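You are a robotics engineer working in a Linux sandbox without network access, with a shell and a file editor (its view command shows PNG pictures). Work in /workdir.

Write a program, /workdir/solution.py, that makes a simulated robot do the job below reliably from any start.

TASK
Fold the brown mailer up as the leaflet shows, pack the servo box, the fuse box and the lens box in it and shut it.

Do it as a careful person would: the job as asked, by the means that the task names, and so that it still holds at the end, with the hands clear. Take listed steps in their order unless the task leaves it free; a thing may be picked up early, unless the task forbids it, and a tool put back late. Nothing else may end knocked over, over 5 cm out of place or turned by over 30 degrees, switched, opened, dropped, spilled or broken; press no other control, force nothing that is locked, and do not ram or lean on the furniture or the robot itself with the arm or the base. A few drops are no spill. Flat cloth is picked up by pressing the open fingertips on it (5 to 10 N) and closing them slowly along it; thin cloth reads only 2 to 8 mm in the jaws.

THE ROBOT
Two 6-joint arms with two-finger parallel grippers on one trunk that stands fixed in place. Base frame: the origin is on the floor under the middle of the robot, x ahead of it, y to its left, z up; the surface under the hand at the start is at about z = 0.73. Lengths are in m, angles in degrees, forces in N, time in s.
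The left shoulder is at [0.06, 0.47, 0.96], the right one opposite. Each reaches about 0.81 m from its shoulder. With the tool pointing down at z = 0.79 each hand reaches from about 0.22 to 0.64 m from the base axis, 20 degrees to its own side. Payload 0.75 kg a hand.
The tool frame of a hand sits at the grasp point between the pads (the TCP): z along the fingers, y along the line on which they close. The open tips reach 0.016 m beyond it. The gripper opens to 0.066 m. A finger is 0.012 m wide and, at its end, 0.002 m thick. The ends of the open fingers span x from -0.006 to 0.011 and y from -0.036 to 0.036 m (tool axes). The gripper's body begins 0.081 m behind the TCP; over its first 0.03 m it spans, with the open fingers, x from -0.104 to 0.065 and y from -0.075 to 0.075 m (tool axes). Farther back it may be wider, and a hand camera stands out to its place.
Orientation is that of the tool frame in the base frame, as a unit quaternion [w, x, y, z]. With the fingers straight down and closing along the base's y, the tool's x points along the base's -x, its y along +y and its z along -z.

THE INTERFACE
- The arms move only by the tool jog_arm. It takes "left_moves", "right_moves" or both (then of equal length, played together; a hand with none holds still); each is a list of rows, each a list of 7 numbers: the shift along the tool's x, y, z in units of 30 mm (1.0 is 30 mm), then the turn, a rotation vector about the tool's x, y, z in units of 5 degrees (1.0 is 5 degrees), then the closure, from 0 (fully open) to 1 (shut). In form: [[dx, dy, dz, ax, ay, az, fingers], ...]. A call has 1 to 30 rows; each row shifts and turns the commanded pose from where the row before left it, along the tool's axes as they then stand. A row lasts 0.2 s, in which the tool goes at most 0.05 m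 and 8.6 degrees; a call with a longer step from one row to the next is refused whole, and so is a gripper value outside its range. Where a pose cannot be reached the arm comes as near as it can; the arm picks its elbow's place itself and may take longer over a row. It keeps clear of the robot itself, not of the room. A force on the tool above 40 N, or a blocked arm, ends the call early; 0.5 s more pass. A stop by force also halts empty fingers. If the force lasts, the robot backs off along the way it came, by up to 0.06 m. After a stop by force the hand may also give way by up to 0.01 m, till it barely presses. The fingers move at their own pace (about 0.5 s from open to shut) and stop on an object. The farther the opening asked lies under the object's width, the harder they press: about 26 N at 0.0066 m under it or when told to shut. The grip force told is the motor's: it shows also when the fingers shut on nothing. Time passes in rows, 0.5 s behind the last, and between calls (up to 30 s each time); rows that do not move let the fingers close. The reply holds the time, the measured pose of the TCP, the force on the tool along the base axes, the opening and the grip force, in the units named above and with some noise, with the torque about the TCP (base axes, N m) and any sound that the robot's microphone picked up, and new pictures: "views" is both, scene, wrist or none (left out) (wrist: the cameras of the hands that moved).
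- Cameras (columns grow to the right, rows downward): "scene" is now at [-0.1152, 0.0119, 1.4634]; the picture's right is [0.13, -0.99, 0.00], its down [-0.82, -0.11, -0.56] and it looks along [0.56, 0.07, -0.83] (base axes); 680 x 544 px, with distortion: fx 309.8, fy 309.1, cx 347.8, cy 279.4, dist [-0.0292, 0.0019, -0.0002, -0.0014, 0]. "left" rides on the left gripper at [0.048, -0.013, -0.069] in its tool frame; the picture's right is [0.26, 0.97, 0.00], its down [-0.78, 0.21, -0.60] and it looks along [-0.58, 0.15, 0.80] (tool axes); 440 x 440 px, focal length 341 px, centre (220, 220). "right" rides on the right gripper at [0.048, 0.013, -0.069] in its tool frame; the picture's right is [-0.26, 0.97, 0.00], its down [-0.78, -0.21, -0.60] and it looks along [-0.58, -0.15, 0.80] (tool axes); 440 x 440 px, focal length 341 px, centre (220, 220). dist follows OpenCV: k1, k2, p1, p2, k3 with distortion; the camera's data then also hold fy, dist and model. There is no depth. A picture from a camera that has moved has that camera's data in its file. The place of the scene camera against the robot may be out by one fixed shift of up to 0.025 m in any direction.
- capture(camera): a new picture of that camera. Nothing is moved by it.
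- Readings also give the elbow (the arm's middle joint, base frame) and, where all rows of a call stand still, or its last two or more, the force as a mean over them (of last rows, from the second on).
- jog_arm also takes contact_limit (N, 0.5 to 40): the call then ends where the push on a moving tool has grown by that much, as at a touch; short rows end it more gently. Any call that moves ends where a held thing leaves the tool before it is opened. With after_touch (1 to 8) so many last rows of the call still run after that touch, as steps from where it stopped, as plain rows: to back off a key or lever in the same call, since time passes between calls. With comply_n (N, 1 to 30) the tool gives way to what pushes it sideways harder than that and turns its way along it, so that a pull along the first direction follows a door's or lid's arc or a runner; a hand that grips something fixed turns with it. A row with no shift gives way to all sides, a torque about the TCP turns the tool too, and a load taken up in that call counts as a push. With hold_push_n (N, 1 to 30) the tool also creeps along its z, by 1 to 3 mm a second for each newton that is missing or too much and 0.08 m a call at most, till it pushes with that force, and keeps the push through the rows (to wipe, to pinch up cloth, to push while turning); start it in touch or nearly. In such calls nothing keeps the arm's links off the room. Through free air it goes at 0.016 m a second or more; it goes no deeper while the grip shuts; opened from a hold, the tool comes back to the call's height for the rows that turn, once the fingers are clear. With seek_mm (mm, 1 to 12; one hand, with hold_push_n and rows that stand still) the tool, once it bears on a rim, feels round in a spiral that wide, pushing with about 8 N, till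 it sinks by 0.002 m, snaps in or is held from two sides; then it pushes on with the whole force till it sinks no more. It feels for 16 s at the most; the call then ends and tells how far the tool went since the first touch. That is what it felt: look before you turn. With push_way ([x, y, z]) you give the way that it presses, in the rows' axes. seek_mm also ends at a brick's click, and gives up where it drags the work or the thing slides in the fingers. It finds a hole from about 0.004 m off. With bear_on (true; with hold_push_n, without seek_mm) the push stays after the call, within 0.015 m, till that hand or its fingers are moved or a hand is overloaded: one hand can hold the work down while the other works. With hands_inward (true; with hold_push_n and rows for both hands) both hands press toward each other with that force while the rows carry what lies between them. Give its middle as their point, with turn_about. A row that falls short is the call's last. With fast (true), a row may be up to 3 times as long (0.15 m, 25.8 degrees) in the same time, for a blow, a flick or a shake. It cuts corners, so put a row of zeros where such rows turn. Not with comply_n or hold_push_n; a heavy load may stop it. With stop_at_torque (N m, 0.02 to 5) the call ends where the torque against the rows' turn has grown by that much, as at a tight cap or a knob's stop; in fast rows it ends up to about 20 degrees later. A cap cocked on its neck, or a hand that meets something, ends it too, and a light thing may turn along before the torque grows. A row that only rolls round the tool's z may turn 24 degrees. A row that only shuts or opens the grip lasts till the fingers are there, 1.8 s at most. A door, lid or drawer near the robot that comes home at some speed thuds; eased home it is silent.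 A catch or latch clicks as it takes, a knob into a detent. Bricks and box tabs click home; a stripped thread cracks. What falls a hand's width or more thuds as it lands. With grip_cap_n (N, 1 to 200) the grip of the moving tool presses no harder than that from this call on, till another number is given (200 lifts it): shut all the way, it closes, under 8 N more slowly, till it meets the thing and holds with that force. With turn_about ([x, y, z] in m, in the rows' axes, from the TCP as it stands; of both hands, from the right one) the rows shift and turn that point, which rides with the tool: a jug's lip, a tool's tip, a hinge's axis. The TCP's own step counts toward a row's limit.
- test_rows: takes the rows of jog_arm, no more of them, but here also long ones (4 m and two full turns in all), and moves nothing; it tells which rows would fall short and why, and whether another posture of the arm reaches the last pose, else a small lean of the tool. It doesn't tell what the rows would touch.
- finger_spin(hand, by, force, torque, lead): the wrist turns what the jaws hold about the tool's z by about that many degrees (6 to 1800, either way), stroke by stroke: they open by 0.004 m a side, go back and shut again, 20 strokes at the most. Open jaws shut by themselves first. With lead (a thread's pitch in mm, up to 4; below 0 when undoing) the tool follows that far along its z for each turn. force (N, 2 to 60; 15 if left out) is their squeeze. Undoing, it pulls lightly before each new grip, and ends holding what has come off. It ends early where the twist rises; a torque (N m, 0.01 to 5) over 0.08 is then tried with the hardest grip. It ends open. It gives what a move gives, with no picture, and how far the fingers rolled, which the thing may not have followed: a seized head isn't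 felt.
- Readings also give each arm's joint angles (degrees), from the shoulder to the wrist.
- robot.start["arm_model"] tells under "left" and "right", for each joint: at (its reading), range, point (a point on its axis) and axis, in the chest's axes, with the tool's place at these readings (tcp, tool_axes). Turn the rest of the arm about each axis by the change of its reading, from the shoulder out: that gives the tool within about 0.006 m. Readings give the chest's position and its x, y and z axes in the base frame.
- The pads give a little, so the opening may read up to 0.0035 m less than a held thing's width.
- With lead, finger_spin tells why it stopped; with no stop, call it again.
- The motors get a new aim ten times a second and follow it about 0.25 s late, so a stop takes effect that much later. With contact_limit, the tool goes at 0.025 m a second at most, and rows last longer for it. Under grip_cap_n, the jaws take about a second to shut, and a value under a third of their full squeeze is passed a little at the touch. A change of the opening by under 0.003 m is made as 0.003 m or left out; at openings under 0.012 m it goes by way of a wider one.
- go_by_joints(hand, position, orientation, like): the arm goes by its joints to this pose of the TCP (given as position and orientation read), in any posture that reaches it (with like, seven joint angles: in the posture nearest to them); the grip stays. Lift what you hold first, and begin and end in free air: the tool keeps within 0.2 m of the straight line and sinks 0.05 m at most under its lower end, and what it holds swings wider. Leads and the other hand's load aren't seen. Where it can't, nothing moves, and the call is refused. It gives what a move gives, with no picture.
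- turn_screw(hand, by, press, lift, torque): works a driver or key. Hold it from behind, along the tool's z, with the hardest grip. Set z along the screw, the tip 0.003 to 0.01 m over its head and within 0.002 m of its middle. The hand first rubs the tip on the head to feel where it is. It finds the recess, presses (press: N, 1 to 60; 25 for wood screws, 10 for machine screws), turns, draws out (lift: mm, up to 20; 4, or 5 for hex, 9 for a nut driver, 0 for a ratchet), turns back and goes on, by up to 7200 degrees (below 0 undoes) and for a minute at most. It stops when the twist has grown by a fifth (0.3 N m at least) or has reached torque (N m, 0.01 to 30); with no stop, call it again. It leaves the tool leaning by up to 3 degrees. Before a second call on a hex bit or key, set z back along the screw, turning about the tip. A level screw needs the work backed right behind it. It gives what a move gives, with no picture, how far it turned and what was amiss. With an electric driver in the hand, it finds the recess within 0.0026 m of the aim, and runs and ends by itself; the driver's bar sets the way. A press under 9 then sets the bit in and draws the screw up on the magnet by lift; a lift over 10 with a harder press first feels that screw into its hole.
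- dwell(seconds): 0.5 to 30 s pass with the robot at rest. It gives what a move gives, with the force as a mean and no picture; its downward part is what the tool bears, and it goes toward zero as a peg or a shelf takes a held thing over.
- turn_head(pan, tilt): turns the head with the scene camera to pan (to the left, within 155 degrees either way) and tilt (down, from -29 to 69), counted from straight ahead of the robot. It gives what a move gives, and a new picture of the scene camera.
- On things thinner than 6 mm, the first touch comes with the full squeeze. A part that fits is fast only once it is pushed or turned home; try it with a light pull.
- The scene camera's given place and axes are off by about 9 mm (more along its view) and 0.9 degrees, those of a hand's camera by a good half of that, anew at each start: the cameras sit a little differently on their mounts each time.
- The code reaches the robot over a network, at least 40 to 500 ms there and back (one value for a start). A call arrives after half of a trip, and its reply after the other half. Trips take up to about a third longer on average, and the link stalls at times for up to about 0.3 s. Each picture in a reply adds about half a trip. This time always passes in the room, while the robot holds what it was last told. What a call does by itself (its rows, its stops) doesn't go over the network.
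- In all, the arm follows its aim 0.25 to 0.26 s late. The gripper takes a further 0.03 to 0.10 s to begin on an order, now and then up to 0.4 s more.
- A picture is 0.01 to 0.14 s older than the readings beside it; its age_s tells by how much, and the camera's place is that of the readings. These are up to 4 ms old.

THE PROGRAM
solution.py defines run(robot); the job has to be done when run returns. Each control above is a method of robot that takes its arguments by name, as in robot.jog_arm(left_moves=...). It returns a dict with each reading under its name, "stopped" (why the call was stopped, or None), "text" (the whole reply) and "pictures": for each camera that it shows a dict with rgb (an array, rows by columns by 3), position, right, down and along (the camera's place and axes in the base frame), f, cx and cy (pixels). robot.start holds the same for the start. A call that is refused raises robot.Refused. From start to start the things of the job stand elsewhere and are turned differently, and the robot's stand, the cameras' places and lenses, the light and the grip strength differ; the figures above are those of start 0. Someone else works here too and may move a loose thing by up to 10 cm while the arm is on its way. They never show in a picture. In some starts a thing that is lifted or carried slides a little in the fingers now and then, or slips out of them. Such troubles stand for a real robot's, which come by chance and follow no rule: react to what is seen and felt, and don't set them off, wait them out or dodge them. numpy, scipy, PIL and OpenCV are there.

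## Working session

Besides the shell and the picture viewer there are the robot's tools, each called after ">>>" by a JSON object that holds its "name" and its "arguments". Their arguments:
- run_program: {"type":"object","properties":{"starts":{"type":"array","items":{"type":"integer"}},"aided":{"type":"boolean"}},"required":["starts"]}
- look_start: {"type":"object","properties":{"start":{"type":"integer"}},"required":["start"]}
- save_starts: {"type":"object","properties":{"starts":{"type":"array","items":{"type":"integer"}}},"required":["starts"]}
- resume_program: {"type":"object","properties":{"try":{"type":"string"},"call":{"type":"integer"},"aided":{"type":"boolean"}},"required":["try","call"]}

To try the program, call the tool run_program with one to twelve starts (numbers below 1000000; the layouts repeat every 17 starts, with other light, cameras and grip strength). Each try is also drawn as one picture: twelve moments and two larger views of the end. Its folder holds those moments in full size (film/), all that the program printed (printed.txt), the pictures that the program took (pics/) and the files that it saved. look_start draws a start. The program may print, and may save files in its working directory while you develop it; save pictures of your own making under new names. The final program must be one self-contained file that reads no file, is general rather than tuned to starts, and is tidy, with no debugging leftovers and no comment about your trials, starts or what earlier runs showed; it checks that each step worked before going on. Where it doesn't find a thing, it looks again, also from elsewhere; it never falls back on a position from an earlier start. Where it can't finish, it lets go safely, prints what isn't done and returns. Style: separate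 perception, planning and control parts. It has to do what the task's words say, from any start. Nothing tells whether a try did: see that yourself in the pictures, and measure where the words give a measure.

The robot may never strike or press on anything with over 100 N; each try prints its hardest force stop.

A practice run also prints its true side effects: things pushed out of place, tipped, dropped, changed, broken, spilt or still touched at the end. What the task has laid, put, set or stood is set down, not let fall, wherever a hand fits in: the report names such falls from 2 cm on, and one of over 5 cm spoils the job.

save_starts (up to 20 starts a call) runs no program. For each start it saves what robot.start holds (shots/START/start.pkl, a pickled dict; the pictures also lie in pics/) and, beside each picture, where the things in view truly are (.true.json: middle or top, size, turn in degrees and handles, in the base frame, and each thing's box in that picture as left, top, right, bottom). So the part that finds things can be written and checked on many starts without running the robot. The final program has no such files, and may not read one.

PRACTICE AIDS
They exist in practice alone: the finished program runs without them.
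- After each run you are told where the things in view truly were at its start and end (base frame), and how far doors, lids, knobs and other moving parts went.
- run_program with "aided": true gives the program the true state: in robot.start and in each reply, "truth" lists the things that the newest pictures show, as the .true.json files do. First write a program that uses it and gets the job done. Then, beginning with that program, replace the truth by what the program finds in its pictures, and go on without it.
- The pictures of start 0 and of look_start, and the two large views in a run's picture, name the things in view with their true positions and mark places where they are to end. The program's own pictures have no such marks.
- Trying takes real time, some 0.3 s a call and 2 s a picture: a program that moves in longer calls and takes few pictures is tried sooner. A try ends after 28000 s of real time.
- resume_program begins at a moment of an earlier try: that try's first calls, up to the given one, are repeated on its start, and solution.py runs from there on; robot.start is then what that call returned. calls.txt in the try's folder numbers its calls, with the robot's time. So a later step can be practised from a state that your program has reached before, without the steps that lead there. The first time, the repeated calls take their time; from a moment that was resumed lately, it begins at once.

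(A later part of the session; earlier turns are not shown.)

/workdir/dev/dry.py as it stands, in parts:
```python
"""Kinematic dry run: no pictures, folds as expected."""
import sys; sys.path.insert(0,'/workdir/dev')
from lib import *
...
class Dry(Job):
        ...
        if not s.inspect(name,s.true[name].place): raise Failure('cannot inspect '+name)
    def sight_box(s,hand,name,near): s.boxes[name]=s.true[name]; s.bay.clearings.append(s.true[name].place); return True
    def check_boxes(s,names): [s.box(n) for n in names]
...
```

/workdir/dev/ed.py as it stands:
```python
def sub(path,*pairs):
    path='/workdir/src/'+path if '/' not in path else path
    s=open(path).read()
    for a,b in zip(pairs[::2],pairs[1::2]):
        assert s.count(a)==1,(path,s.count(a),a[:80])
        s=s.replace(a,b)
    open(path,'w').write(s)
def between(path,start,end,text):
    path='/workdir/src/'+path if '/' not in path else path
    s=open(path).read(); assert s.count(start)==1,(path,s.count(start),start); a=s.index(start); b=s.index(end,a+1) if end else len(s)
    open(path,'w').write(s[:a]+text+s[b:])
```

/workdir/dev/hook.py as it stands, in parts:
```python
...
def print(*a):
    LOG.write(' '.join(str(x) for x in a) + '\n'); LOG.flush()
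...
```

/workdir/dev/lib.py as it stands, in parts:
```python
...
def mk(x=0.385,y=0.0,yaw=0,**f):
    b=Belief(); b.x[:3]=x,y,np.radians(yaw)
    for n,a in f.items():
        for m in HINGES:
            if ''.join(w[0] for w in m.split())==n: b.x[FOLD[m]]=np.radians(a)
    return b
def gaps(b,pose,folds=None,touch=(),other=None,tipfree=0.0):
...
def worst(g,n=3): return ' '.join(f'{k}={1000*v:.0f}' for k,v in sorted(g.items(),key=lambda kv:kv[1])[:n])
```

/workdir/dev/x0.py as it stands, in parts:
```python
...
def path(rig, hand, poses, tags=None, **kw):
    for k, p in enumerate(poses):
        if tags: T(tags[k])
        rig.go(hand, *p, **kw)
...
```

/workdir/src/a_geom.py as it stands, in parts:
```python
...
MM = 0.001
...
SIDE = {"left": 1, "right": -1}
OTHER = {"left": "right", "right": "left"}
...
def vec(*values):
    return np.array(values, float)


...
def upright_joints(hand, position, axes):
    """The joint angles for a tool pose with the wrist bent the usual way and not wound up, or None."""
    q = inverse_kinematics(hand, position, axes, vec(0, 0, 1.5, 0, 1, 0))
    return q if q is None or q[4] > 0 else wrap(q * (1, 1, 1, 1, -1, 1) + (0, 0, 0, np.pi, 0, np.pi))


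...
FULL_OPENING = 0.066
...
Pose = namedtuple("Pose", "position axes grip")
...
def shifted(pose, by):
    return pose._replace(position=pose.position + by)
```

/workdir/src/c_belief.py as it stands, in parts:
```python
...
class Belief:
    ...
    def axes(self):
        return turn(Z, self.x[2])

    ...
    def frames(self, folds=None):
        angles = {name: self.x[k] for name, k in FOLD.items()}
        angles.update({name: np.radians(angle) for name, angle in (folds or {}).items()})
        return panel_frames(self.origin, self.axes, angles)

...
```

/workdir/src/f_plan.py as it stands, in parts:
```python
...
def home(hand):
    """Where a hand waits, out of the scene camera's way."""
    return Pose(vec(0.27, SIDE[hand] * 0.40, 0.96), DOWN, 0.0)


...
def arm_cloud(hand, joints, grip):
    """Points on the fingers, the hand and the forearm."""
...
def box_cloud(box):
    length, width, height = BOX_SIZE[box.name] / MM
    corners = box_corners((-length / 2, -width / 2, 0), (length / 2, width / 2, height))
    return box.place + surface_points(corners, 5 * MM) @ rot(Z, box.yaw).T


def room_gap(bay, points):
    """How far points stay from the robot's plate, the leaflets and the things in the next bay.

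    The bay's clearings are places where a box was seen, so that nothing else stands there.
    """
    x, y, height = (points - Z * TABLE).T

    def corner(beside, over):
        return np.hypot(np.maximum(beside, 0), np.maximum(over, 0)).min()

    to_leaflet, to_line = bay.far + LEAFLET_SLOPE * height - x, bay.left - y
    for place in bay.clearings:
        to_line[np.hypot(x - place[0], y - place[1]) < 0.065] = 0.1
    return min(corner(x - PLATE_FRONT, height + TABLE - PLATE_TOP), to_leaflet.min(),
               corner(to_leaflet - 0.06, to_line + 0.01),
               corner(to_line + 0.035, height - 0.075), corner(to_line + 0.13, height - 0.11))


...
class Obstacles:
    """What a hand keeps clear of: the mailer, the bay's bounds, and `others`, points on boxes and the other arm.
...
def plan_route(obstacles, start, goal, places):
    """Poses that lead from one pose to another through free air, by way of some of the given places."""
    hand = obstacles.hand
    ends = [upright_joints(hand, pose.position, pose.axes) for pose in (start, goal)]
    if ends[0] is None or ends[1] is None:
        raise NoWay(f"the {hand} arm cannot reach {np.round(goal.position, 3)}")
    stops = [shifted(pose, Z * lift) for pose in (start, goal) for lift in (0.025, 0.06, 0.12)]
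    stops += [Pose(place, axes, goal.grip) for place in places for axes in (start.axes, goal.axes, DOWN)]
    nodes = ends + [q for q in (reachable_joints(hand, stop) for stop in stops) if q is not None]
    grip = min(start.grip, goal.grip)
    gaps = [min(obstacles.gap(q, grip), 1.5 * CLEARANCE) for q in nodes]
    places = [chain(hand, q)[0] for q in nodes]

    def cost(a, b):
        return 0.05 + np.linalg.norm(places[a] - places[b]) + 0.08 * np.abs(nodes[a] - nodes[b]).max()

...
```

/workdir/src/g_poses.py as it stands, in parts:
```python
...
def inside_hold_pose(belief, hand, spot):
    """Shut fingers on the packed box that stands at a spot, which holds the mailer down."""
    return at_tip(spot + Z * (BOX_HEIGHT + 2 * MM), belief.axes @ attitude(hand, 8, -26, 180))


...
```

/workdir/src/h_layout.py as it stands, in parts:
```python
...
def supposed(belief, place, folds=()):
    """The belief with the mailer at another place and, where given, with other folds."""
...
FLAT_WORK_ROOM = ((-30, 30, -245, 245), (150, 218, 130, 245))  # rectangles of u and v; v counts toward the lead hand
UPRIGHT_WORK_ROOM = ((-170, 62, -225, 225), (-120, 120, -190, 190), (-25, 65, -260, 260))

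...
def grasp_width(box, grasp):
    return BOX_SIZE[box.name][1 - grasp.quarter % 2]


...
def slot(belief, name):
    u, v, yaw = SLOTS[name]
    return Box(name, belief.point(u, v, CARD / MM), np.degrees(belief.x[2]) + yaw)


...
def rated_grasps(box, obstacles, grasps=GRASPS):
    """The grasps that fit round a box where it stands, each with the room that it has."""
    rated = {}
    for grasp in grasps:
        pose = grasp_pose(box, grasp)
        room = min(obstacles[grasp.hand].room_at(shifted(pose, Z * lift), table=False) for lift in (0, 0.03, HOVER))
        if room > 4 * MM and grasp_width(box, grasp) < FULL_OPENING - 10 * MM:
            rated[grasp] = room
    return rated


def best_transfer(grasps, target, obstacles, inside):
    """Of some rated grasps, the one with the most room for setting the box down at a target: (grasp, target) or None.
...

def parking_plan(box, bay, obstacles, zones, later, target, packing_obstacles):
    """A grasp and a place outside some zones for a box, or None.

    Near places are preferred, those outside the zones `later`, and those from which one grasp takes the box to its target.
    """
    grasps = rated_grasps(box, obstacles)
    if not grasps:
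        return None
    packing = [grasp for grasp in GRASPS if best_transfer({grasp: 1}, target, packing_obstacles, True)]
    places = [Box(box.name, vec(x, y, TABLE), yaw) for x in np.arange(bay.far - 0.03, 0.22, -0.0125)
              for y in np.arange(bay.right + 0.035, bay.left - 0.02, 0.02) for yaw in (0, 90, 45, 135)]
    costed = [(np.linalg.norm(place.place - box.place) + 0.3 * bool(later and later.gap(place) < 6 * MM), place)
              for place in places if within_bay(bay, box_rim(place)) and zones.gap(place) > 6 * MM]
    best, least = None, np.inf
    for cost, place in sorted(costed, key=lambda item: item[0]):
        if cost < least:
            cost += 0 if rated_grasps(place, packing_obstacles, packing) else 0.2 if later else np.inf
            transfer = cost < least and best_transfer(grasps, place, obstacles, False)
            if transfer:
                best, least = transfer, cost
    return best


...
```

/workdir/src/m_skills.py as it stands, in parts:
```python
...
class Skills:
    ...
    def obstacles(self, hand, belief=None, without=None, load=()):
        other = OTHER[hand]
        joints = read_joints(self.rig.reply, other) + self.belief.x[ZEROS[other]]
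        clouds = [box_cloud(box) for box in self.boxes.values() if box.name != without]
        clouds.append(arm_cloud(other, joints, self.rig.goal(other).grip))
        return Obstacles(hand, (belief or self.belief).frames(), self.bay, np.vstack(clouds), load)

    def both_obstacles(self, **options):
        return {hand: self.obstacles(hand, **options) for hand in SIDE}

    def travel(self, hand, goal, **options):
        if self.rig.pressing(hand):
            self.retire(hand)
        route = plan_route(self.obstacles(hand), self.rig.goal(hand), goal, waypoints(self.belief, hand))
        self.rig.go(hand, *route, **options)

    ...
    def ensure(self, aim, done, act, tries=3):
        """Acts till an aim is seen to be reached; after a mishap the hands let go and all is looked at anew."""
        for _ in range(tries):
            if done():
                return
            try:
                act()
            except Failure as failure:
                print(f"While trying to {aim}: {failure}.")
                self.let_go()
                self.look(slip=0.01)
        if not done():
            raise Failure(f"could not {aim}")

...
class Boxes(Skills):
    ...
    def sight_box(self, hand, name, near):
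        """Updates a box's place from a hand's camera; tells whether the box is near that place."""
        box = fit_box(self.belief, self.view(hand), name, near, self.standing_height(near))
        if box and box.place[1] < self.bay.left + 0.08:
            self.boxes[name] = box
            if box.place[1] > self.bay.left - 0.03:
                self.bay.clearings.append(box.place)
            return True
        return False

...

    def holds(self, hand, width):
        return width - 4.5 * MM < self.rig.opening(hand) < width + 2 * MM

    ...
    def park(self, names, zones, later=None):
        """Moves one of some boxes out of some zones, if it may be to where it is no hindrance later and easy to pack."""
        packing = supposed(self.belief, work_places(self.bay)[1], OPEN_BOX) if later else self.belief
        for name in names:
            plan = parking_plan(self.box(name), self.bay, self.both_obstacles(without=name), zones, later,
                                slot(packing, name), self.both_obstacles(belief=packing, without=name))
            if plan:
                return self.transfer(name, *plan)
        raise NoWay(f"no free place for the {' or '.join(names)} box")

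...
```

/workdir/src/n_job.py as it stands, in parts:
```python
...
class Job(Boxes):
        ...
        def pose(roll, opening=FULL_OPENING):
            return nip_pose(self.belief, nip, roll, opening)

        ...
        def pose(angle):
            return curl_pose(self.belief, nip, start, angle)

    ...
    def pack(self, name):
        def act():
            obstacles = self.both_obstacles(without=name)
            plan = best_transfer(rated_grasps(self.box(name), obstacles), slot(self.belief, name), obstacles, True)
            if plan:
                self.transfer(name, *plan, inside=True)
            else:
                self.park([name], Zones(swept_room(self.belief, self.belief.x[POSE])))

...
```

View /tmp/m.png

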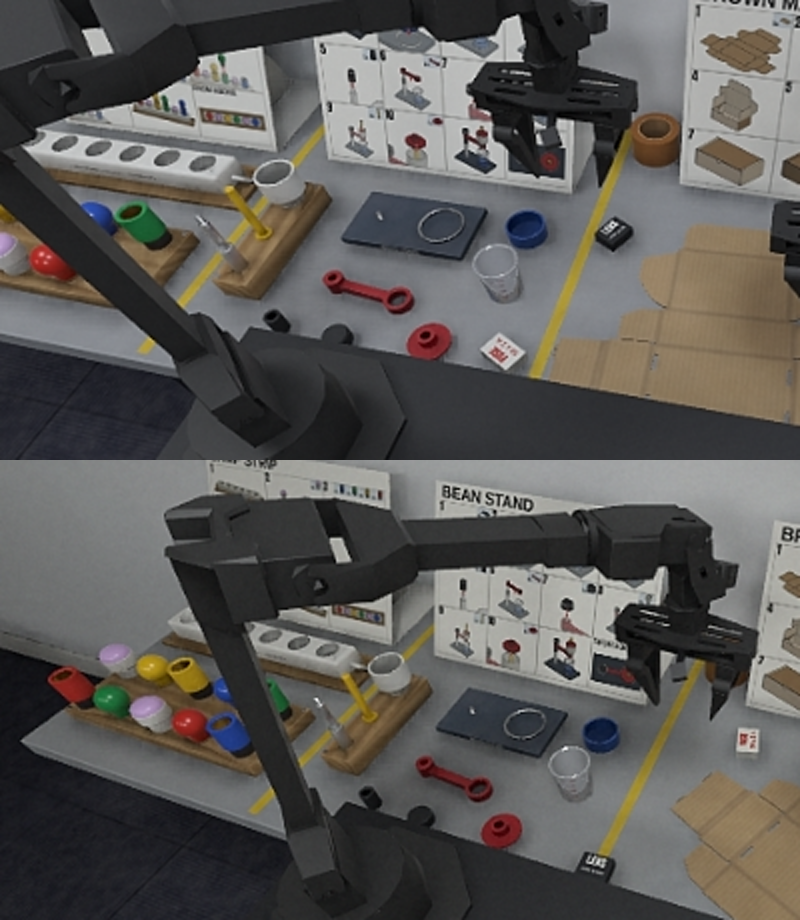

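```bash
cd /workdir && python3 - <<'E'
import sys; sys.path.insert(0,'/workdir/dev')
from ed import *
sub('f_plan.py','< 0.065] = 0.1','< 0.08] = 0.1',
'''    stops += [Pose(place''','''    stops += [shifted(pose, -0.04 * pose.axes[:, 2]) for pose in (start, goal)]
    stops += [Pose(place''')
sub('m_skills.py','''            if box.place[1] > self.bay.left - 0.03:
                self.bay.clearings.append(box.place)
''','','''    def holds(self''','''    def grasps(self, name):
        """The grasps for a box; for one at the bay's border they may reach over it."""
        box = self.box(name)
        grasps = rated_grasps(box, self.both_obstacles(without=name))
        if not grasps:
            self.bay.clearings.append(box.place)
        return grasps or rated_grasps(box, self.both_obstacles(without=name))

    def holds(self''','''            plan = parking_plan(self.box(name), self.bay,''','''            plan = parking_plan(self.box(name), self.grasps(name), self.bay,''')
sub('n_job.py','''            obstacles = self.both_obstacles(without=name)
            plan = best_transfer(rated_grasps(self.box(name), obstacles), slot(self.belief, name), obstacles, True)''',
'''            plan = best_transfer(self.grasps(name), slot(self.belief, name), self.both_obstacles(without=name), True)''')
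sub('h_layout.py','def parking_plan(box, bay,','def parking_plan(box, grasps, bay,','''    grasps = rated_grasps(box, obstacles)
    if not grasps:
        return None
''','','(-120, 120, -190, 190)','(-110, 100, -172, 172)',
'''np.arange(bay.right + 0.035, bay.left - 0.02, 0.02)''','np.arange(bay.right + 0.032, bay.left - 0.02, 0.0125)',
'''        if room > 4 * MM and grasp_width(box, grasp) < FULL_OPENING - 10 * MM:
            rated[grasp] = room''','''        if room > 4 * MM:
            rated[grasp] = min(room, (FULL_OPENING - grasp_width(box, grasp)) / 2)''',
'''        if cost < least:
''','''        if cost < min(least, 0.75) and abs(place.place[1] - box.place[1]) < 0.3:
''')
sub('/workdir/dev/dry.py',' s.bay.clearings.append(s.true[name].place);','')
E
(python3 dev/dry.py -q 99 7 13 8 1 3 > /tmp/d1.txt 2>&1 & python3 dev/dry.py -q 99 10 11 15 12 5 > /tmp/d2.txt 2>&1; wait); cat /tmp/d1.txt /tmp/d2.txt | uniq | cut -c1-130 | grep -v "^   pack" | sed 's/While trying to //'
```

```text
start 7 [-0.378  0.252  0.655] right
   PARK servo ('right', 0, 0) [ 0.503 -0.252] -> [ 0.525 -0.246] 90
   PARK fuse ('left', 1, 0) [0.31  0.279] -> [0.288 0.167] 0
fold the lid part: no free way for the left hand.
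  calls 473 sim 1118s cpu 23s
start 13 [-0.328  0.302  0.605] left
   PARK servo ('right', 0, 0) [ 0.302 -0.264] -> [ 0.3   -0.296] 0
   PARK fuse ('left', 3, 10) [0.25  0.341] -> [0.263 0.167] 0
  calls 464 sim 1087s cpu 23s
start 8 [-0.228  0.402  0.555] left
   PARK servo ('right', 0, 0) [ 0.353 -0.118] -> [ 0.488 -0.196] 0
   PARK fuse ('left', 1, 0) [0.417 0.324] -> [0.25  0.042] 90
   PARK lens ('left', 0, -12) [0.312 0.39 ] -> [0.313 0.379] 0
  calls 479 sim 1135s cpu 24s
start 1 [-0.328  0.302  0.605] left
   PARK servo ('right', 0, 0) [ 0.427 -0.268] -> [ 0.475 -0.271] 90
   PARK fuse ('left', 0, 0) [0.395 0.26 ] -> [0.388 0.267] 0
   PARK fuse ('left', 0, 0) [0.388 0.267] -> [0.288 0.167] 0
   PARK lens ('left', 2, 18) [0.242 0.288] -> [0.263 0.279] 0
  calls 492 sim 1137s cpu 25s
start 3 [-0.278  0.352  0.605] left
   PARK servo ('right', 0, 10) [ 0.373 -0.202] -> [ 0.475 -0.208] 90
   PARK fuse ('left', 0, 0) [0.292 0.298] -> [0.288 0.167] 0
  calls 476 sim 1135s cpu 26s
start 10 [-0.328  0.302  0.605] left
   PARK servo ('right', 0, 0) [ 0.341 -0.228] -> [ 0.313 -0.296] 0
   PARK fuse ('left', 0, -12) [0.52  0.158] -> [0.525 0.167] 90
   PARK fuse ('left', 0, 0) [0.525 0.167] -> [0.288 0.167] 0
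  calls 472 sim 1096s cpu 22s
start 11 [-0.178  0.452  0.605] left
   PARK servo ('right', 0, 0) [ 0.326 -0.127] -> [ 0.488 -0.146] 0
pack the fuse box: no free place for the fuse box.
fold the left wing part: no free way for the left hand.
  calls 468 sim 1094s cpu 27s
start 15 [-0.228  0.402  0.555] left
   PARK servo ('right', 0, 26) [ 0.45  -0.067] -> [ 0.512 -0.158] 45
pack the fuse box: no free place for the fuse box.
  calls 462 sim 1088s cpu 20s
start 12 [-0.328  0.302  0.605] left
   PARK lens ('left', 0, -24) [0.391 0.171] -> [0.475 0.179] 0
   PARK fuse ('left', 3, 26) [0.238 0.276] -> [0.263 0.167] 0
  calls 469 sim 1091s cpu 22s
start 5 [-0.278  0.352  0.655] left
   PARK servo ('right', 0, -12) [ 0.375 -0.202] -> [ 0.475 -0.208] 90
   PARK fuse ('left', 1, -24) [0.525 0.35 ] -> [0.288 0.167] 0
  calls 476 sim 1138s cpu 34s
```

```bash
cd /workdir && python3 - <<'E'
import sys; sys.path.insert(0,'/workdir/dev')
from ed import *
between('m_skills.py','    def obstacles(self','    def travel(','''    def obstacles(self, hand, belief=None, without=None, load=(), other_at_home=False):
        other = OTHER[hand]
        pose = home(other) if other_at_home else self.rig.pose(other)
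        clouds = [box_cloud(box) for box in self.boxes.values() if box.name != without]
        clouds.append(arm_cloud(other, upright_joints(other, pose.position, pose.axes), pose.grip))
        return Obstacles(hand, (belief or self.belief).frames(), self.bay, np.vstack(clouds), load)

    def both_obstacles(self, **options):
        """The obstacles for each hand while the other is at home."""
        return {hand: self.obstacles(hand, other_at_home=True, **options) for hand in SIDE}

''')
E
cat > /tmp/t.py <<'E'
import sys; sys.path.insert(0,'/workdir/dev')
from lib import *
for y,hand,folds in ((0.067,'left',{'tuck':60,'right wing':103,'left wing':15}),(-0.068,'left',{'tuck':60,'right wing':103,'left wing':103}),(0.0,'right',{'tuck':60,'right wing':103,'left wing':15})):
  b=supposed(mk(),vec(0.38,y,0),{**OPEN_BOX,**folds})
  t=slot(b,'fuse' if hand=='left' else 'servo'); p=inside_hold_pose(b,hand,t.place-0.009*X)
  for d in (0,0.03,0.05,0.07,0.09):
    q=shifted(p,5*MM*Z-d*p.axes[:,2]); j=upright_joints(hand,*q[:2]); print(y,hand,d,np.degrees(j).round(),worst(gaps(b,q),4))
E
python3 /tmp/t.py
```

```text
0.067 left 0 [-55.  35. 103.  40.  26.  93.] lid=16 floor=22 front=23 left wing=26
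0.067 left 0.03 [-56.  30. 105.  37.  28.  95.] tuck=12 lid=29 front=32 left wing=33
0.067 left 0.05 [-57.  27. 107.  36.  30.  96.] tuck=3 lid=38 front=38 left front ear=39
0.067 left 0.07 [-58.  23. 108.  34.  32.  97.] tuck=3 front=39 left inner=39 left front ear=39
0.067 left 0.09 [-59.  20. 109.  33.  34.  98.] tuck=15 front=39 left inner=39 left front ear=39
-0.068 left 0 [-63.  53.  65.  27.  45. 102.] left wing=5 lid=16 floor=22 front=23
-0.068 left 0.03 [-64.  48.  69.  27.  47. 101.] left wing=4 tuck=12 lid=29 front=32
-0.068 left 0.05 [-65.  45.  71.  27.  48. 101.] tuck=3 left wing=12 lid=38 front=38
-0.068 left 0.07 [-66.  43.  73.  27.  49. 101.] tuck=3 left wing=21 front=39 left inner=39
-0.068 left 0.09 [-67.  40.  74.  26.  51. 101.] tuck=15 left wing=29 front=39 left inner=39
0.0 right 0 [ 61.  40.  91. -35.  33. -93.] right wing=-1 front=8 right top=19 right inner=20
0.0 right 0.03 [ 63.  36.  94. -34.  35. -94.] right wing=6 front=18 tuck=22 right inner=30
0.0 right 0.05 [ 63.  33.  95. -33.  37. -94.] tuck=21 front=24 right wing=26 right inner=39
0.0 right 0.07 [ 64.  30.  97. -32.  39. -95.] tuck=22 front=31 right wing=38 right front ear=39
0.0 right 0.09 [ 65.  27.  98. -31.  41. -95.] tuck=33 front=39 right wing=39 right inner=39
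```

```bash
cd /workdir; ls; wc -l src/*.py dev/*.py; cat dev/hook.py dev/mk.py dev/L
```

```text
__pycache__
dev
pics
runs
shots
solution.py
src
src_old
start0
   165 src/a_geom.py
   112 src/b_model.py
   417 src/c_belief.py
    81 src/d_table.py
   228 src/f_plan.py
   203 src/g_poses.py
   161 src/h_layout.py
   195 src/k_control.py
   315 src/m_skills.py
   498 src/n_job.py
    20 dev/base.py
    18 dev/cal0.py
    74 dev/cal1.py
    26 dev/cal2.py
    37 dev/cal3.py
    76 dev/dry.py
    36 dev/e1.py
    25 dev/e2.py
    11 dev/ed.py
    20 dev/f1.py
    23 dev/ff.py
    35 dev/fitlib.py
    92 dev/hook.py
    18 dev/kin.py
    27 dev/kin0.py
    31 dev/lib.py
    86 dev/lib0.py
    45 dev/lib1.py
    16 dev/maps.py
    10 dev/mk.py
    13 dev/mont.py
    46 dev/opt.py
    13 dev/plot.py
    39 dev/s0.py
    22 dev/stiff.py
   204 dev/x0.py
     4 dev/x1.py
    16 dev/x2.py
    34 dev/x3.py
    31 dev/x4.py
    39 dev/x5.py
    25 dev/x6.py
    39 dev/x7.py
    38 dev/x8.py
    20 dev/x9.py
    22 dev/xa.py
    28 dev/xb.py
    18 dev/xc.py
     6 dev/xd.py
  3758 total

import pickle, base64, zlib, time as _time
np.set_printoptions(precision=1, suppress=True, linewidth=200)
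LOG = open('log.txt', 'w')
_print = print
def print(*a):
    LOG.write(' '.join(str(x) for x in a) + '\n'); LOG.flush()
def fmt(v, n=0): return ','.join(f'{x:.{n}f}' for x in v)
TRUE_NAME = {'front': 'front wall', 'back': 'back wall', 'lid': 'lid', 'tuck': 'tuck flap'}
for _s in SIDE:
    TRUE_NAME.update({_s + ' front ear': _s + ' front ear', _s + ' back ear': _s + ' back ear', _s + ' wing': _s + ' lid wing',
                      _s + ' outer': _s + ' outer wall', _s + ' top': _s + ' wall top', _s + ' inner': _s + ' inner wall'})
def short(n): return ''.join(w[0] for w in n.split())
class Dev:
    calls = 0; truth = {}; seen = set(); derived = set(); log = []; verbose = True; finger = {}; tag = ''
def absorb(r):
    Dev.seen = set(); Dev.derived = set()
    for t in r.get('truth', []):
        n = t['name'].replace('brown mailer ', ''); Dev.truth[n] = t; Dev.seen.add(n)
    m = Dev.truth.get('brown mailer')
    for w, sign in (('front', -1), ('back', 1)):
        ears = [Dev.truth[f'{s} {w} ear'] for s in SIDE if f'{s} {w} ear' in Dev.seen]
        if m and ears and w + ' wall' not in Dev.seen and Dev.truth.get(w + ' wall', {}).get('now', 0) > 30:
            a = np.mean([vec(*e['axis']) * np.sign(e['axis'][2]) for e in ears], 0); u = rot(Z, m['yaw'] + 90) @ X
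            Dev.truth[w + ' wall'] = dict(Dev.truth[w + ' wall'], now=round(float(np.degrees(np.arctan2(a[2], sign * a @ u))), 1)); Dev.derived.add(w + ' wall')
def true_folds(seen=False): return {n: Dev.truth[t]['now'] for n, t in TRUE_NAME.items() if t in Dev.truth and (not seen or t in Dev.seen | Dev.derived)}
def true_text():
    m = Dev.truth.get('brown mailer')
    if not m: return ''
    return f"M{fmt(1000*vec(*m['centre']))},{m['yaw']+90:.0f},t{m['tilt']:.0f} " + ' '.join(f"{short(n)}={a:.0f}" for n, a in true_folds(True).items() if abs(a) > 0.9)
_call = Rig.call
def call(self, name, **kw):
    r = _call(self, name, **kw); Dev.calls += 1; absorb(r)
    hands = [h for h in SIDE if h + '_moves' in kw]
    Dev.log.append(dict(n=Dev.calls, name=name, reply={k: v for k, v in r.items() if k not in ('truth',)}, truth=dict(Dev.truth), seen=set(Dev.seen), x=self.belief.x.copy(), cov=self.belief.cov.copy() if name == 'capture' else None,
                        arms={h: (self.arms[h].joints.copy(), self.arms[h].slack.copy(), self.arms[h].push.copy()) for h in hands}, tag=Dev.tag))
    extra = [l[:110] for l in r['text'].split('\n') if not l.startswith(('time', 'left_', 'right_', 'chest', 'head pan', 'left joints allow', 'right joints allow')) and 'stops so far' not in l]
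    if name == 'capture': extra = [kw['camera']]
    out = f"#{Dev.calls} {Dev.tag}"
    for h in hands:
        out += f" {h[0]}:{fmt(1000*self.belief.axes.T@(self.tip(h,Dev.finger.get(h,0))-self.belief.origin))} e{fmt(1000*self.lag(h))} F{fmt(r[h+'_contact_force'])} w{1000*self.opening(h):.1f}/{r[h+'_finger_force']:.0f}"
    if Dev.verbose or (extra and name != 'capture'): print(out, true_text(), *extra)
    return r
Rig.call = call
def cheat(rig, pose=True):
    b = rig.belief
    for n, a in true_folds().items(): b.reset(FOLD[n], np.radians(a), 1e-4)
    if pose:
        m = Dev.truth['brown mailer']; src = [vec(0, 0)]; dst = [vec(*m['centre'][:2])]
        fr = panel_frames(np.zeros(3), np.eye(3), {n: b.x[k] for n, k in FOLD.items()})
        piv = {'front': (-56.5, 0), 'back': (56.5, 0), 'left outer': (0, 93), 'right outer': (0, -93)}
        for n, p in piv.items():
            if TRUE_NAME[n] in Dev.seen: src.append(vec(*p) * MM); dst.append(vec(*Dev.truth[TRUE_NAME[n]]['pivot'][:2]))
        src, dst = np.array(src), np.array(dst); a, c = src - src.mean(0), dst - dst.mean(0); y0 = np.radians(m['yaw'] + 90)
        yaw = np.arctan2((a[:, 0] * c[:, 1] - a[:, 1] * c[:, 0]).sum() + 0.004 * np.sin(y0), (a * c).sum() + 0.004 * np.cos(y0))
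        return vec(*(dst.mean(0) - turn(Z, yaw)[:2, :2] @ src.mean(0)), yaw)
def sync(rig):
    rig.belief.reset(POSE, cheat(rig), (0.5 * MM, 0.5 * MM, 0.005))
def checkpoint(rig, name, extra=None):
    arms = {h: dict(a.__dict__, goal=tuple(a.goal), command=tuple(a.command)) for h, a in rig.arms.items()}
    pickle.dump(dict(calls=Dev.calls, truth=Dev.truth, x=rig.belief.x, cov=rig.belief.cov, arms=arms, extra=extra), open(f'state_{name}.pkl', 'wb'))
    print(f'== {name} at call {Dev.calls}', true_text())
def begin(robot):
    rig = Rig(robot); extra = None
    if STATE:
        s = pickle.loads(zlib.decompress(base64.b64decode(STATE)))
        Dev.calls, Dev.truth, rig.belief.x, rig.belief.cov, extra = s['calls'], s['truth'], s['x'], s['cov'], s['extra']
        for h, a in s['arms'].items(): rig.arms[h].__dict__.update(a, goal=Pose(*a['goal']), command=Pose(*a['command']))
    absorb(robot.start)
    return rig, extra
def run(robot):
    rig, extra = begin(robot)
    try: main(rig, extra)
    except Exception:
        import traceback; print(traceback.format_exc()); _print('FAILED')
    pickle.dump(Dev.log, open('log.pkl', 'wb'))
_move = Rig.move
def move(self, paths, *a, **kw):
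    if self.belief.spread(POSE)[0] < 0.02:
        fr = self.belief.frames(); up = [n for n in PANELS if fr[n][0][2, 2] < 0.95]; low = {}
        fine = subdivide({h: [self.goal(h)] + list(p) for h, p in paths.items()}, 0.02, 10)
        for h, path in fine.items():
            o = OTHER[h]; tree = cKDTree(body_cloud(fine[o][-1] if o in fine else self.goal(o)))
            for p in path:
                B = body_cloud(p); g = {short(n): panel_gap(fr, n, B) for n in up}
                g['table'] = B[:, 2].min() - TABLE; g['hand'] = tree.query(B[::3], distance_upper_bound=0.03)[0].min()
                g['plate'] = np.hypot(np.maximum(B[:, 0] - 0.18, 0), np.maximum(B[:, 2] - 0.83, 0)).min()
                for k, v in g.items(): low[h[0] + ':' + k] = min(low.get(h[0] + ':' + k, 1), v)
        bad = [f'{k}={1000*v:.0f}' for k, v in low.items() if v < 0.006]
        if bad: print('   near', *bad)
    return _move(self, paths, *a, **kw)
Rig.move = move
#!/usr/bin/env python3
"""mk.py experiment.py [run stage]: src + hook + experiment -> solution.py"""
import sys,glob,zlib,base64,pickle,py_compile
src=''.join(open(f).read() for f in sorted(glob.glob('/workdir/src/[a-y]_*.py')))
state=''
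if len(sys.argv)>2:
    d=sorted(glob.glob('/workdir/runs/'+sys.argv[2]+'*'))[0]; raw=open(f'{d}/state_{sys.argv[3]}.pkl','rb').read(); state=base64.b64encode(zlib.compress(raw)).decode()
    print('resume',d.split('/')[-1],'call',pickle.loads(raw)['calls'])
open('/workdir/solution.py','w').write(src+f'\nSTATE="{state}"\n'+open('/workdir/dev/hook.py').read()+''.join(open('/workdir/dev/'+f).read() for f in sys.argv[1].split(',')))
py_compile.compile('/workdir/solution.py',doraise=True)
#!/bin/bash
# L [from [to]]: log of the newest run
d=$(ls -dt /workdir/runs/* | head -1); echo $d
awk -v a=${1:-0} -v b=${2:-99999} '/^#/{n=substr($1,2)+0} n>=a && n<=b' $d/log.txt | sed -E "s/ M([0-9]+,-?[0-9]+),73[12],/ M\1,/; s/,t0//" | sed -E "s/ (lfe|l|rw)=-?[015]\b//g" | cut -c1-${3:-220}
```

```bash
cd /workdir; cat src/a_geom.py src/b_model.py
```

```text
import contextlib
import copy
import heapq
import itertools
import re
from collections import namedtuple

import cv2
import numpy as np
from scipy.ndimage import map_coordinates
from scipy.spatial import ConvexHull, cKDTree
from scipy.spatial.transform import Rotation

# ----------------------------------------------------------------------------
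# Geometry and arm kinematics
# ----------------------------------------------------------------------------

MM = 0.001
TABLE = 0.73
PLATE_FRONT, PLATE_TOP = 0.18, 0.83  # the plate that carries the arms
X, Y, Z = np.eye(3)
DOWN = np.diag([-1.0, 1.0, -1.0])
SIDE = {"left": 1, "right": -1}
OTHER = {"left": "right", "right": "left"}


class Failure(Exception):
    """A step that cannot be completed."""


class NoWay(Failure):
    """A move that cannot be planned; nothing has moved."""


def vec(*values):
    return np.array(values, float)


def unit(vectors):
    return vectors / (np.linalg.norm(vectors, axis=-1, keepdims=True) + 1e-12)


def turn(axis, angle):
    """Rotation matrix about a unit axis (radians)."""
    k = np.array([[0, -axis[2], axis[1]], [axis[2], 0, -axis[0]], [-axis[1], axis[0], 0]])
    return np.eye(3) + np.sin(angle) * k + (1 - np.cos(angle)) * k @ k


def rot(axis, degrees):
    return turn(axis, np.radians(degrees))


def from_rotvec(v):
    angle = np.linalg.norm(v)
    return turn(v / angle, angle) if angle > 1e-12 else np.eye(3)


def to_rotvec(matrix):
    return Rotation.from_matrix(matrix).as_rotvec()


def wrap(angle, period=2 * np.pi):
    return (angle + period / 2) % period - period / 2


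SHOULDER = {"left": vec(0.06, 0.47, 0.96), "right": vec(0.06, -0.47, 0.96)}
UPPER_ARM, UPPER_ARM_SKEW = np.hypot(0.05955, 0.3), np.arctan2(0.05955, 0.3)
FOREARM, WRIST_TO_TCP = 0.3, 0.1997
FLANGE = np.array([[0, 0, 1.0], [0, 1, 0], [-1, 0, 0]])


def chain(hand, q):
    """Tool position, tool axes, and a point and the axis of each joint."""
    shoulder, waist = SHOULDER[hand], turn(Z, q[0])
    elbow = shoulder + waist @ turn(Y, q[1] + UPPER_ARM_SKEW) @ (UPPER_ARM * Z)
    forearm = waist @ turn(Y, q[1] + q[2] - np.pi / 2)
    wrist = elbow + FOREARM * forearm[:, 0]
    rolled = forearm @ turn(X, q[3])
    axes = rolled @ turn(Y, q[4]) @ turn(X, q[5]) @ FLANGE
    points = np.array([shoulder, shoulder, elbow, wrist, wrist, wrist])
    directions = np.array([Z, waist[:, 1], waist[:, 1], forearm[:, 0], rolled[:, 1], axes[:, 2]])
    return wrist + WRIST_TO_TCP * axes[:, 2], axes, points, directions


def inverse_kinematics(hand, position, axes, near):
    """The joint angles nearest to `near` that give this tool pose, or None."""
    d = position - WRIST_TO_TCP * axes[:, 2] - SHOULDER[hand]
    cosine = (d @ d - UPPER_ARM ** 2 - FOREARM ** 2) / (2 * UPPER_ARM * FOREARM)
    if abs(cosine) > 1:
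        return None
    bend, waist = np.arccos(cosine), np.arctan2(d[1], d[0])
    shoulder = (np.arctan2(np.hypot(d[0], d[1]), d[2]) - UPPER_ARM_SKEW
                - np.arctan2(FOREARM * np.sin(bend), UPPER_ARM + FOREARM * cosine))
    elbow = bend + UPPER_ARM_SKEW
    m = (turn(Z, waist) @ turn(Y, shoulder + elbow - np.pi / 2)).T @ axes @ FLANGE.T
    roll, pitch, spin = np.arctan2(m[1, 0], -m[2, 0]), np.arccos(np.clip(m[0, 0], -1, 1)), np.arctan2(m[0, 1], m[0, 2])
    options = [near + wrap(vec(waist, shoulder, elbow, *wrist) - near)
               for wrist in ((roll, pitch, spin), (roll + np.pi, -pitch, spin + np.pi))]
    return min(options, key=lambda q: np.abs(q - near).sum())


def upright_joints(hand, position, axes):
    """The joint angles for a tool pose with the wrist bent the usual way and not wound up, or None."""
    q = inverse_kinematics(hand, position, axes, vec(0, 0, 1.5, 0, 1, 0))
    return q if q is None or q[4] > 0 else wrap(q * (1, 1, 1, 1, -1, 1) + (0, 0, 0, np.pi, 0, np.pi))


def read_pose(reply, hand):
    w, x, y, z = reply[hand + "_orientation"]
    return vec(*reply[hand + "_position"]), Rotation.from_quat([x, y, z, w]).as_matrix()


def read_joints(reply, hand):
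    """Joint angles as the motors read them, refined by the finer reading of the tool's pose."""
    j, s = np.radians(reply[hand + "_joint angles"]), -SIDE[hand]
    coarse = vec(s * j[0], j[1], j[3], s * j[4], j[5], s * j[6])
    fine = inverse_kinematics(hand, *read_pose(reply, hand), coarse)
    return coarse if fine is None else fine


def box_corners(low, high):
    return np.array([(x, y, z) for x in (low[0], high[0]) for y in (low[1], high[1]) for z in (low[2], high[2])]) * MM


def surface_points(corners, spacing):
    """Points spread over the convex hull of some corners."""
    points = []
    for a, b, c in corners[ConvexHull(corners).simplices]:
        n = int(np.ceil(max(np.linalg.norm(d) for d in (b - a, c - a, c - b)) / spacing))
        points += [a + (b - a) * i / n + (c - a) * j / n for i in range(n + 1) for j in range(n + 1 - i)]
    points = np.vstack([corners, points])
    return points[np.union1d(np.unique(np.round(points / spacing), axis=0, return_index=True)[1], range(len(corners)))]


# The hand, as convex solids in the tool frame. A finger's y counts from the inner face of its tip.
TIP = vec(1.5, 0, 17) * MM
FULL_OPENING = 0.066
FINGER = np.vstack([box_corners((x0, y0, z), (x1, y1, z))[::2] for z, x0, x1, y0, y1 in (
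    (17, -4, 7.5, 0, 1.5), (-33, -19, 23, 5, 25), (-52, -26, 32, 7, 28), (-72, -17, 20, 8, 28))])
HAND_BODY = [box_corners((-20, -75, -95), (22, 75, -71)), box_corners((-42, -22, -130), (32, 22, -92)),
             box_corners((-36, -36, -215), (36, 36, -130)), box_corners((-104, -24, -134), (-42, 24, -92)),
             box_corners((43, -25, -89), (65, 25, -68))]
FINGER_POINTS = surface_points(FINGER, 3 * MM)
BODY_POINTS = np.vstack([surface_points(part, 8 * MM) for part in HAND_BODY])


def both_fingers(points, opening):
    return [(points + Y * opening / 2) * (1, s, 1) for s in (1, -1)]


Pose = namedtuple("Pose", "position axes grip")


def grip_for(millimetres):
    """The closure that leaves the jaws this far open."""
    return float(np.clip(1 - millimetres * MM / FULL_OPENING, 0, 1))


def at_tip(point, axes, grip=1.0, finger=0):
    """The pose that puts a fingertip at a point; finger is +1 or -1 along the tool's y, 0 for between."""
    return Pose(point - axes @ (TIP + Y * finger * FULL_OPENING / 2 * (1 - grip)), axes, grip)


def shifted(pose, by):
    return pose._replace(position=pose.position + by)

# ----------------------------------------------------------------------------
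# The mailer: a tree of rigid panels. Its frame stands on the table under the
# middle of the floor, with u toward the lid, v to the left and z up.
# ----------------------------------------------------------------------------

CARD = 3 * MM


class Panel:
    """One panel as it lies in the flat blank; a positive fold lifts it off the table."""

    def __init__(self, parent, hinge, outward, outline):
        self.parent = parent
        self.hinge = vec(hinge[0] * MM, hinge[1] * MM, CARD / 2)
        self.outward = vec(*outward, 0)
        self.axis = np.cross(self.outward, Z)
        self.outline = np.array([(u * MM, v * MM, CARD / 2) for u, v in outline])


def mirrored(half):
    return half + [(u, -v) for u, v in reversed(half)]


def make_panels():
    panels = {
        "floor": Panel(None, (0, 0), (1, 0), mirrored([(-56.5, 93), (56.5, 93)])),
        "front": Panel("floor", (-56.5, 0), (-1, 0),
                       mirrored([(-106, 4), (-110, 9.5), (-115.7, 11.5), (-115.7, 89.7), (-56.5, 89.7)])),
        "back": Panel("floor", (56.5, 0), (1, 0), mirrored([(56.5, 89.7), (115.8, 89.7)])),
        "lid": Panel("back", (115.8, 0), (1, 0), mirrored([(115.8, 82), (225.5, 82)])),
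        "tuck": Panel("lid", (225.5, 0), (1, 0),
                      mirrored([(225.5, 78), (260.3, 78), (269, 74.7), (275.3, 68.7), (279.3, 60)])),
    }
    ear = [(60.4, 89.7), (60.4, 137), (64.5, 141.5), (98.6, 141.5), (112.3, 116.6), (114.6, 89.7)]
    wing = [(118.8, 82), (121.7, 95), (128.3, 104.8), (137.6, 114), (147.9, 122), (165.5, 132.4),
            (202.4, 132.4), (220.3, 82)]
    inner = [(-54, 159), (-51.3, 216), (-41, 216), (-39, 219), (-20, 219), (-18, 216)]
    inner += [(-u, v) for u, v in reversed(inner)]
    for side, s in SIDE.items():
        for name, parent, v, outline in (
                ("front ear", "front", 89.7, [(-u, v) for u, v in ear]),
                ("back ear", "back", 89.7, ear),
                ("wing", "lid", 82, wing),
                ("outer", "floor", 93, [(-58, 93), (-58, 152.3), (58, 152.3), (58, 93)]),
                ("top", side + " outer", 152.3, [(-54.3, 152.3), (-54, 159), (54, 159), (54.3, 152.3)]),
                ("inner", side + " top", 159, inner)):
            panels[f"{side} {name}"] = Panel(parent, (0, s * v), (0, s), [(a, s * b) for a, b in outline])
    return panels


PANELS = make_panels()
HINGES = list(PANELS)[1:]


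def lineage(name):
    """The hinges between the floor and this panel."""
    return [] if name == "floor" else lineage(PANELS[name].parent) + [name]


def panel_frames(origin, axes, folds):
    """For each panel the rotation and shift that take its flat coordinates to the base frame."""
    frames = {"floor": (axes, origin)}
    for name in HINGES:
        panel = PANELS[name]
        rotation, shift = frames[panel.parent]
        folded = rotation @ turn(panel.axis, folds[name])
        frames[name] = folded, shift + (rotation - folded) @ panel.hinge
    return frames


def inside_outline(outline, points):
    """Which points lie within a polygon (first two coordinates)."""
    a, b = outline[:, None, :2], np.roll(outline, -1, 0)[:, None, :2]
    u, v = points[..., 0], points[..., 1]
    crosses = (a[..., 1] > v) != (b[..., 1] > v)
    along = (v - a[..., 1]) / np.where(crosses, b[..., 1] - a[..., 1], 1)
    return (crosses & (u < a[..., 0] + along * (b[..., 0] - a[..., 0]))).sum(0) % 2 == 1


def edge_pieces(longest=20 * MM, samples=5):
    """Short stretches of the edges of both faces of all panels: their panels and flat sample points."""
    names, points = [], []
    for name, panel in PANELS.items():
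        for a, b in zip(panel.outline, np.roll(panel.outline, -1, 0)):
            length = np.linalg.norm(b - a)
            if length > 9 * MM:
                count = int(np.ceil(length / longest))
                for piece in np.linspace(a, b, count * samples + 2)[1:-1].reshape(count, samples, 3):
                    names += [name, name]
                    points += [piece - Z * CARD / 2, piece + Z * CARD / 2]
    return np.array(names), np.array(points)


EDGE_PANELS, EDGE_POINTS = edge_pieces()


def cast_rays(frames, eye, targets):
    """What rays from an eye through targets meet first on the mailer.

    Gives the range as a share of the target's (infinite for a miss) and the face's normal (zero on a cut rim).
    """
    nearest, normals = np.full(len(targets), np.inf), np.zeros((len(targets), 3))
    for name, (rotation, shift) in frames.items():
        start, rays = (eye - shift) @ rotation, (targets - eye) @ rotation
        facing = 1 if start[2] > CARD / 2 else -1
        for layer in (1, 0.5, 0, -0.5, -1):
            share = (CARD / 2 * (1 + facing * layer) - start[2]) / np.where(np.abs(rays[:, 2]) > 1e-9, rays[:, 2], 1e-9)
            hits = np.flatnonzero((share > 0) & (share < nearest))
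            hits = hits[inside_outline(PANELS[name].outline, start + share[hits, None] * rays[hits])]
            nearest[hits], normals[hits] = share[hits], (layer == 1) * facing * rotation[:, 2]
    return nearest, normals
```

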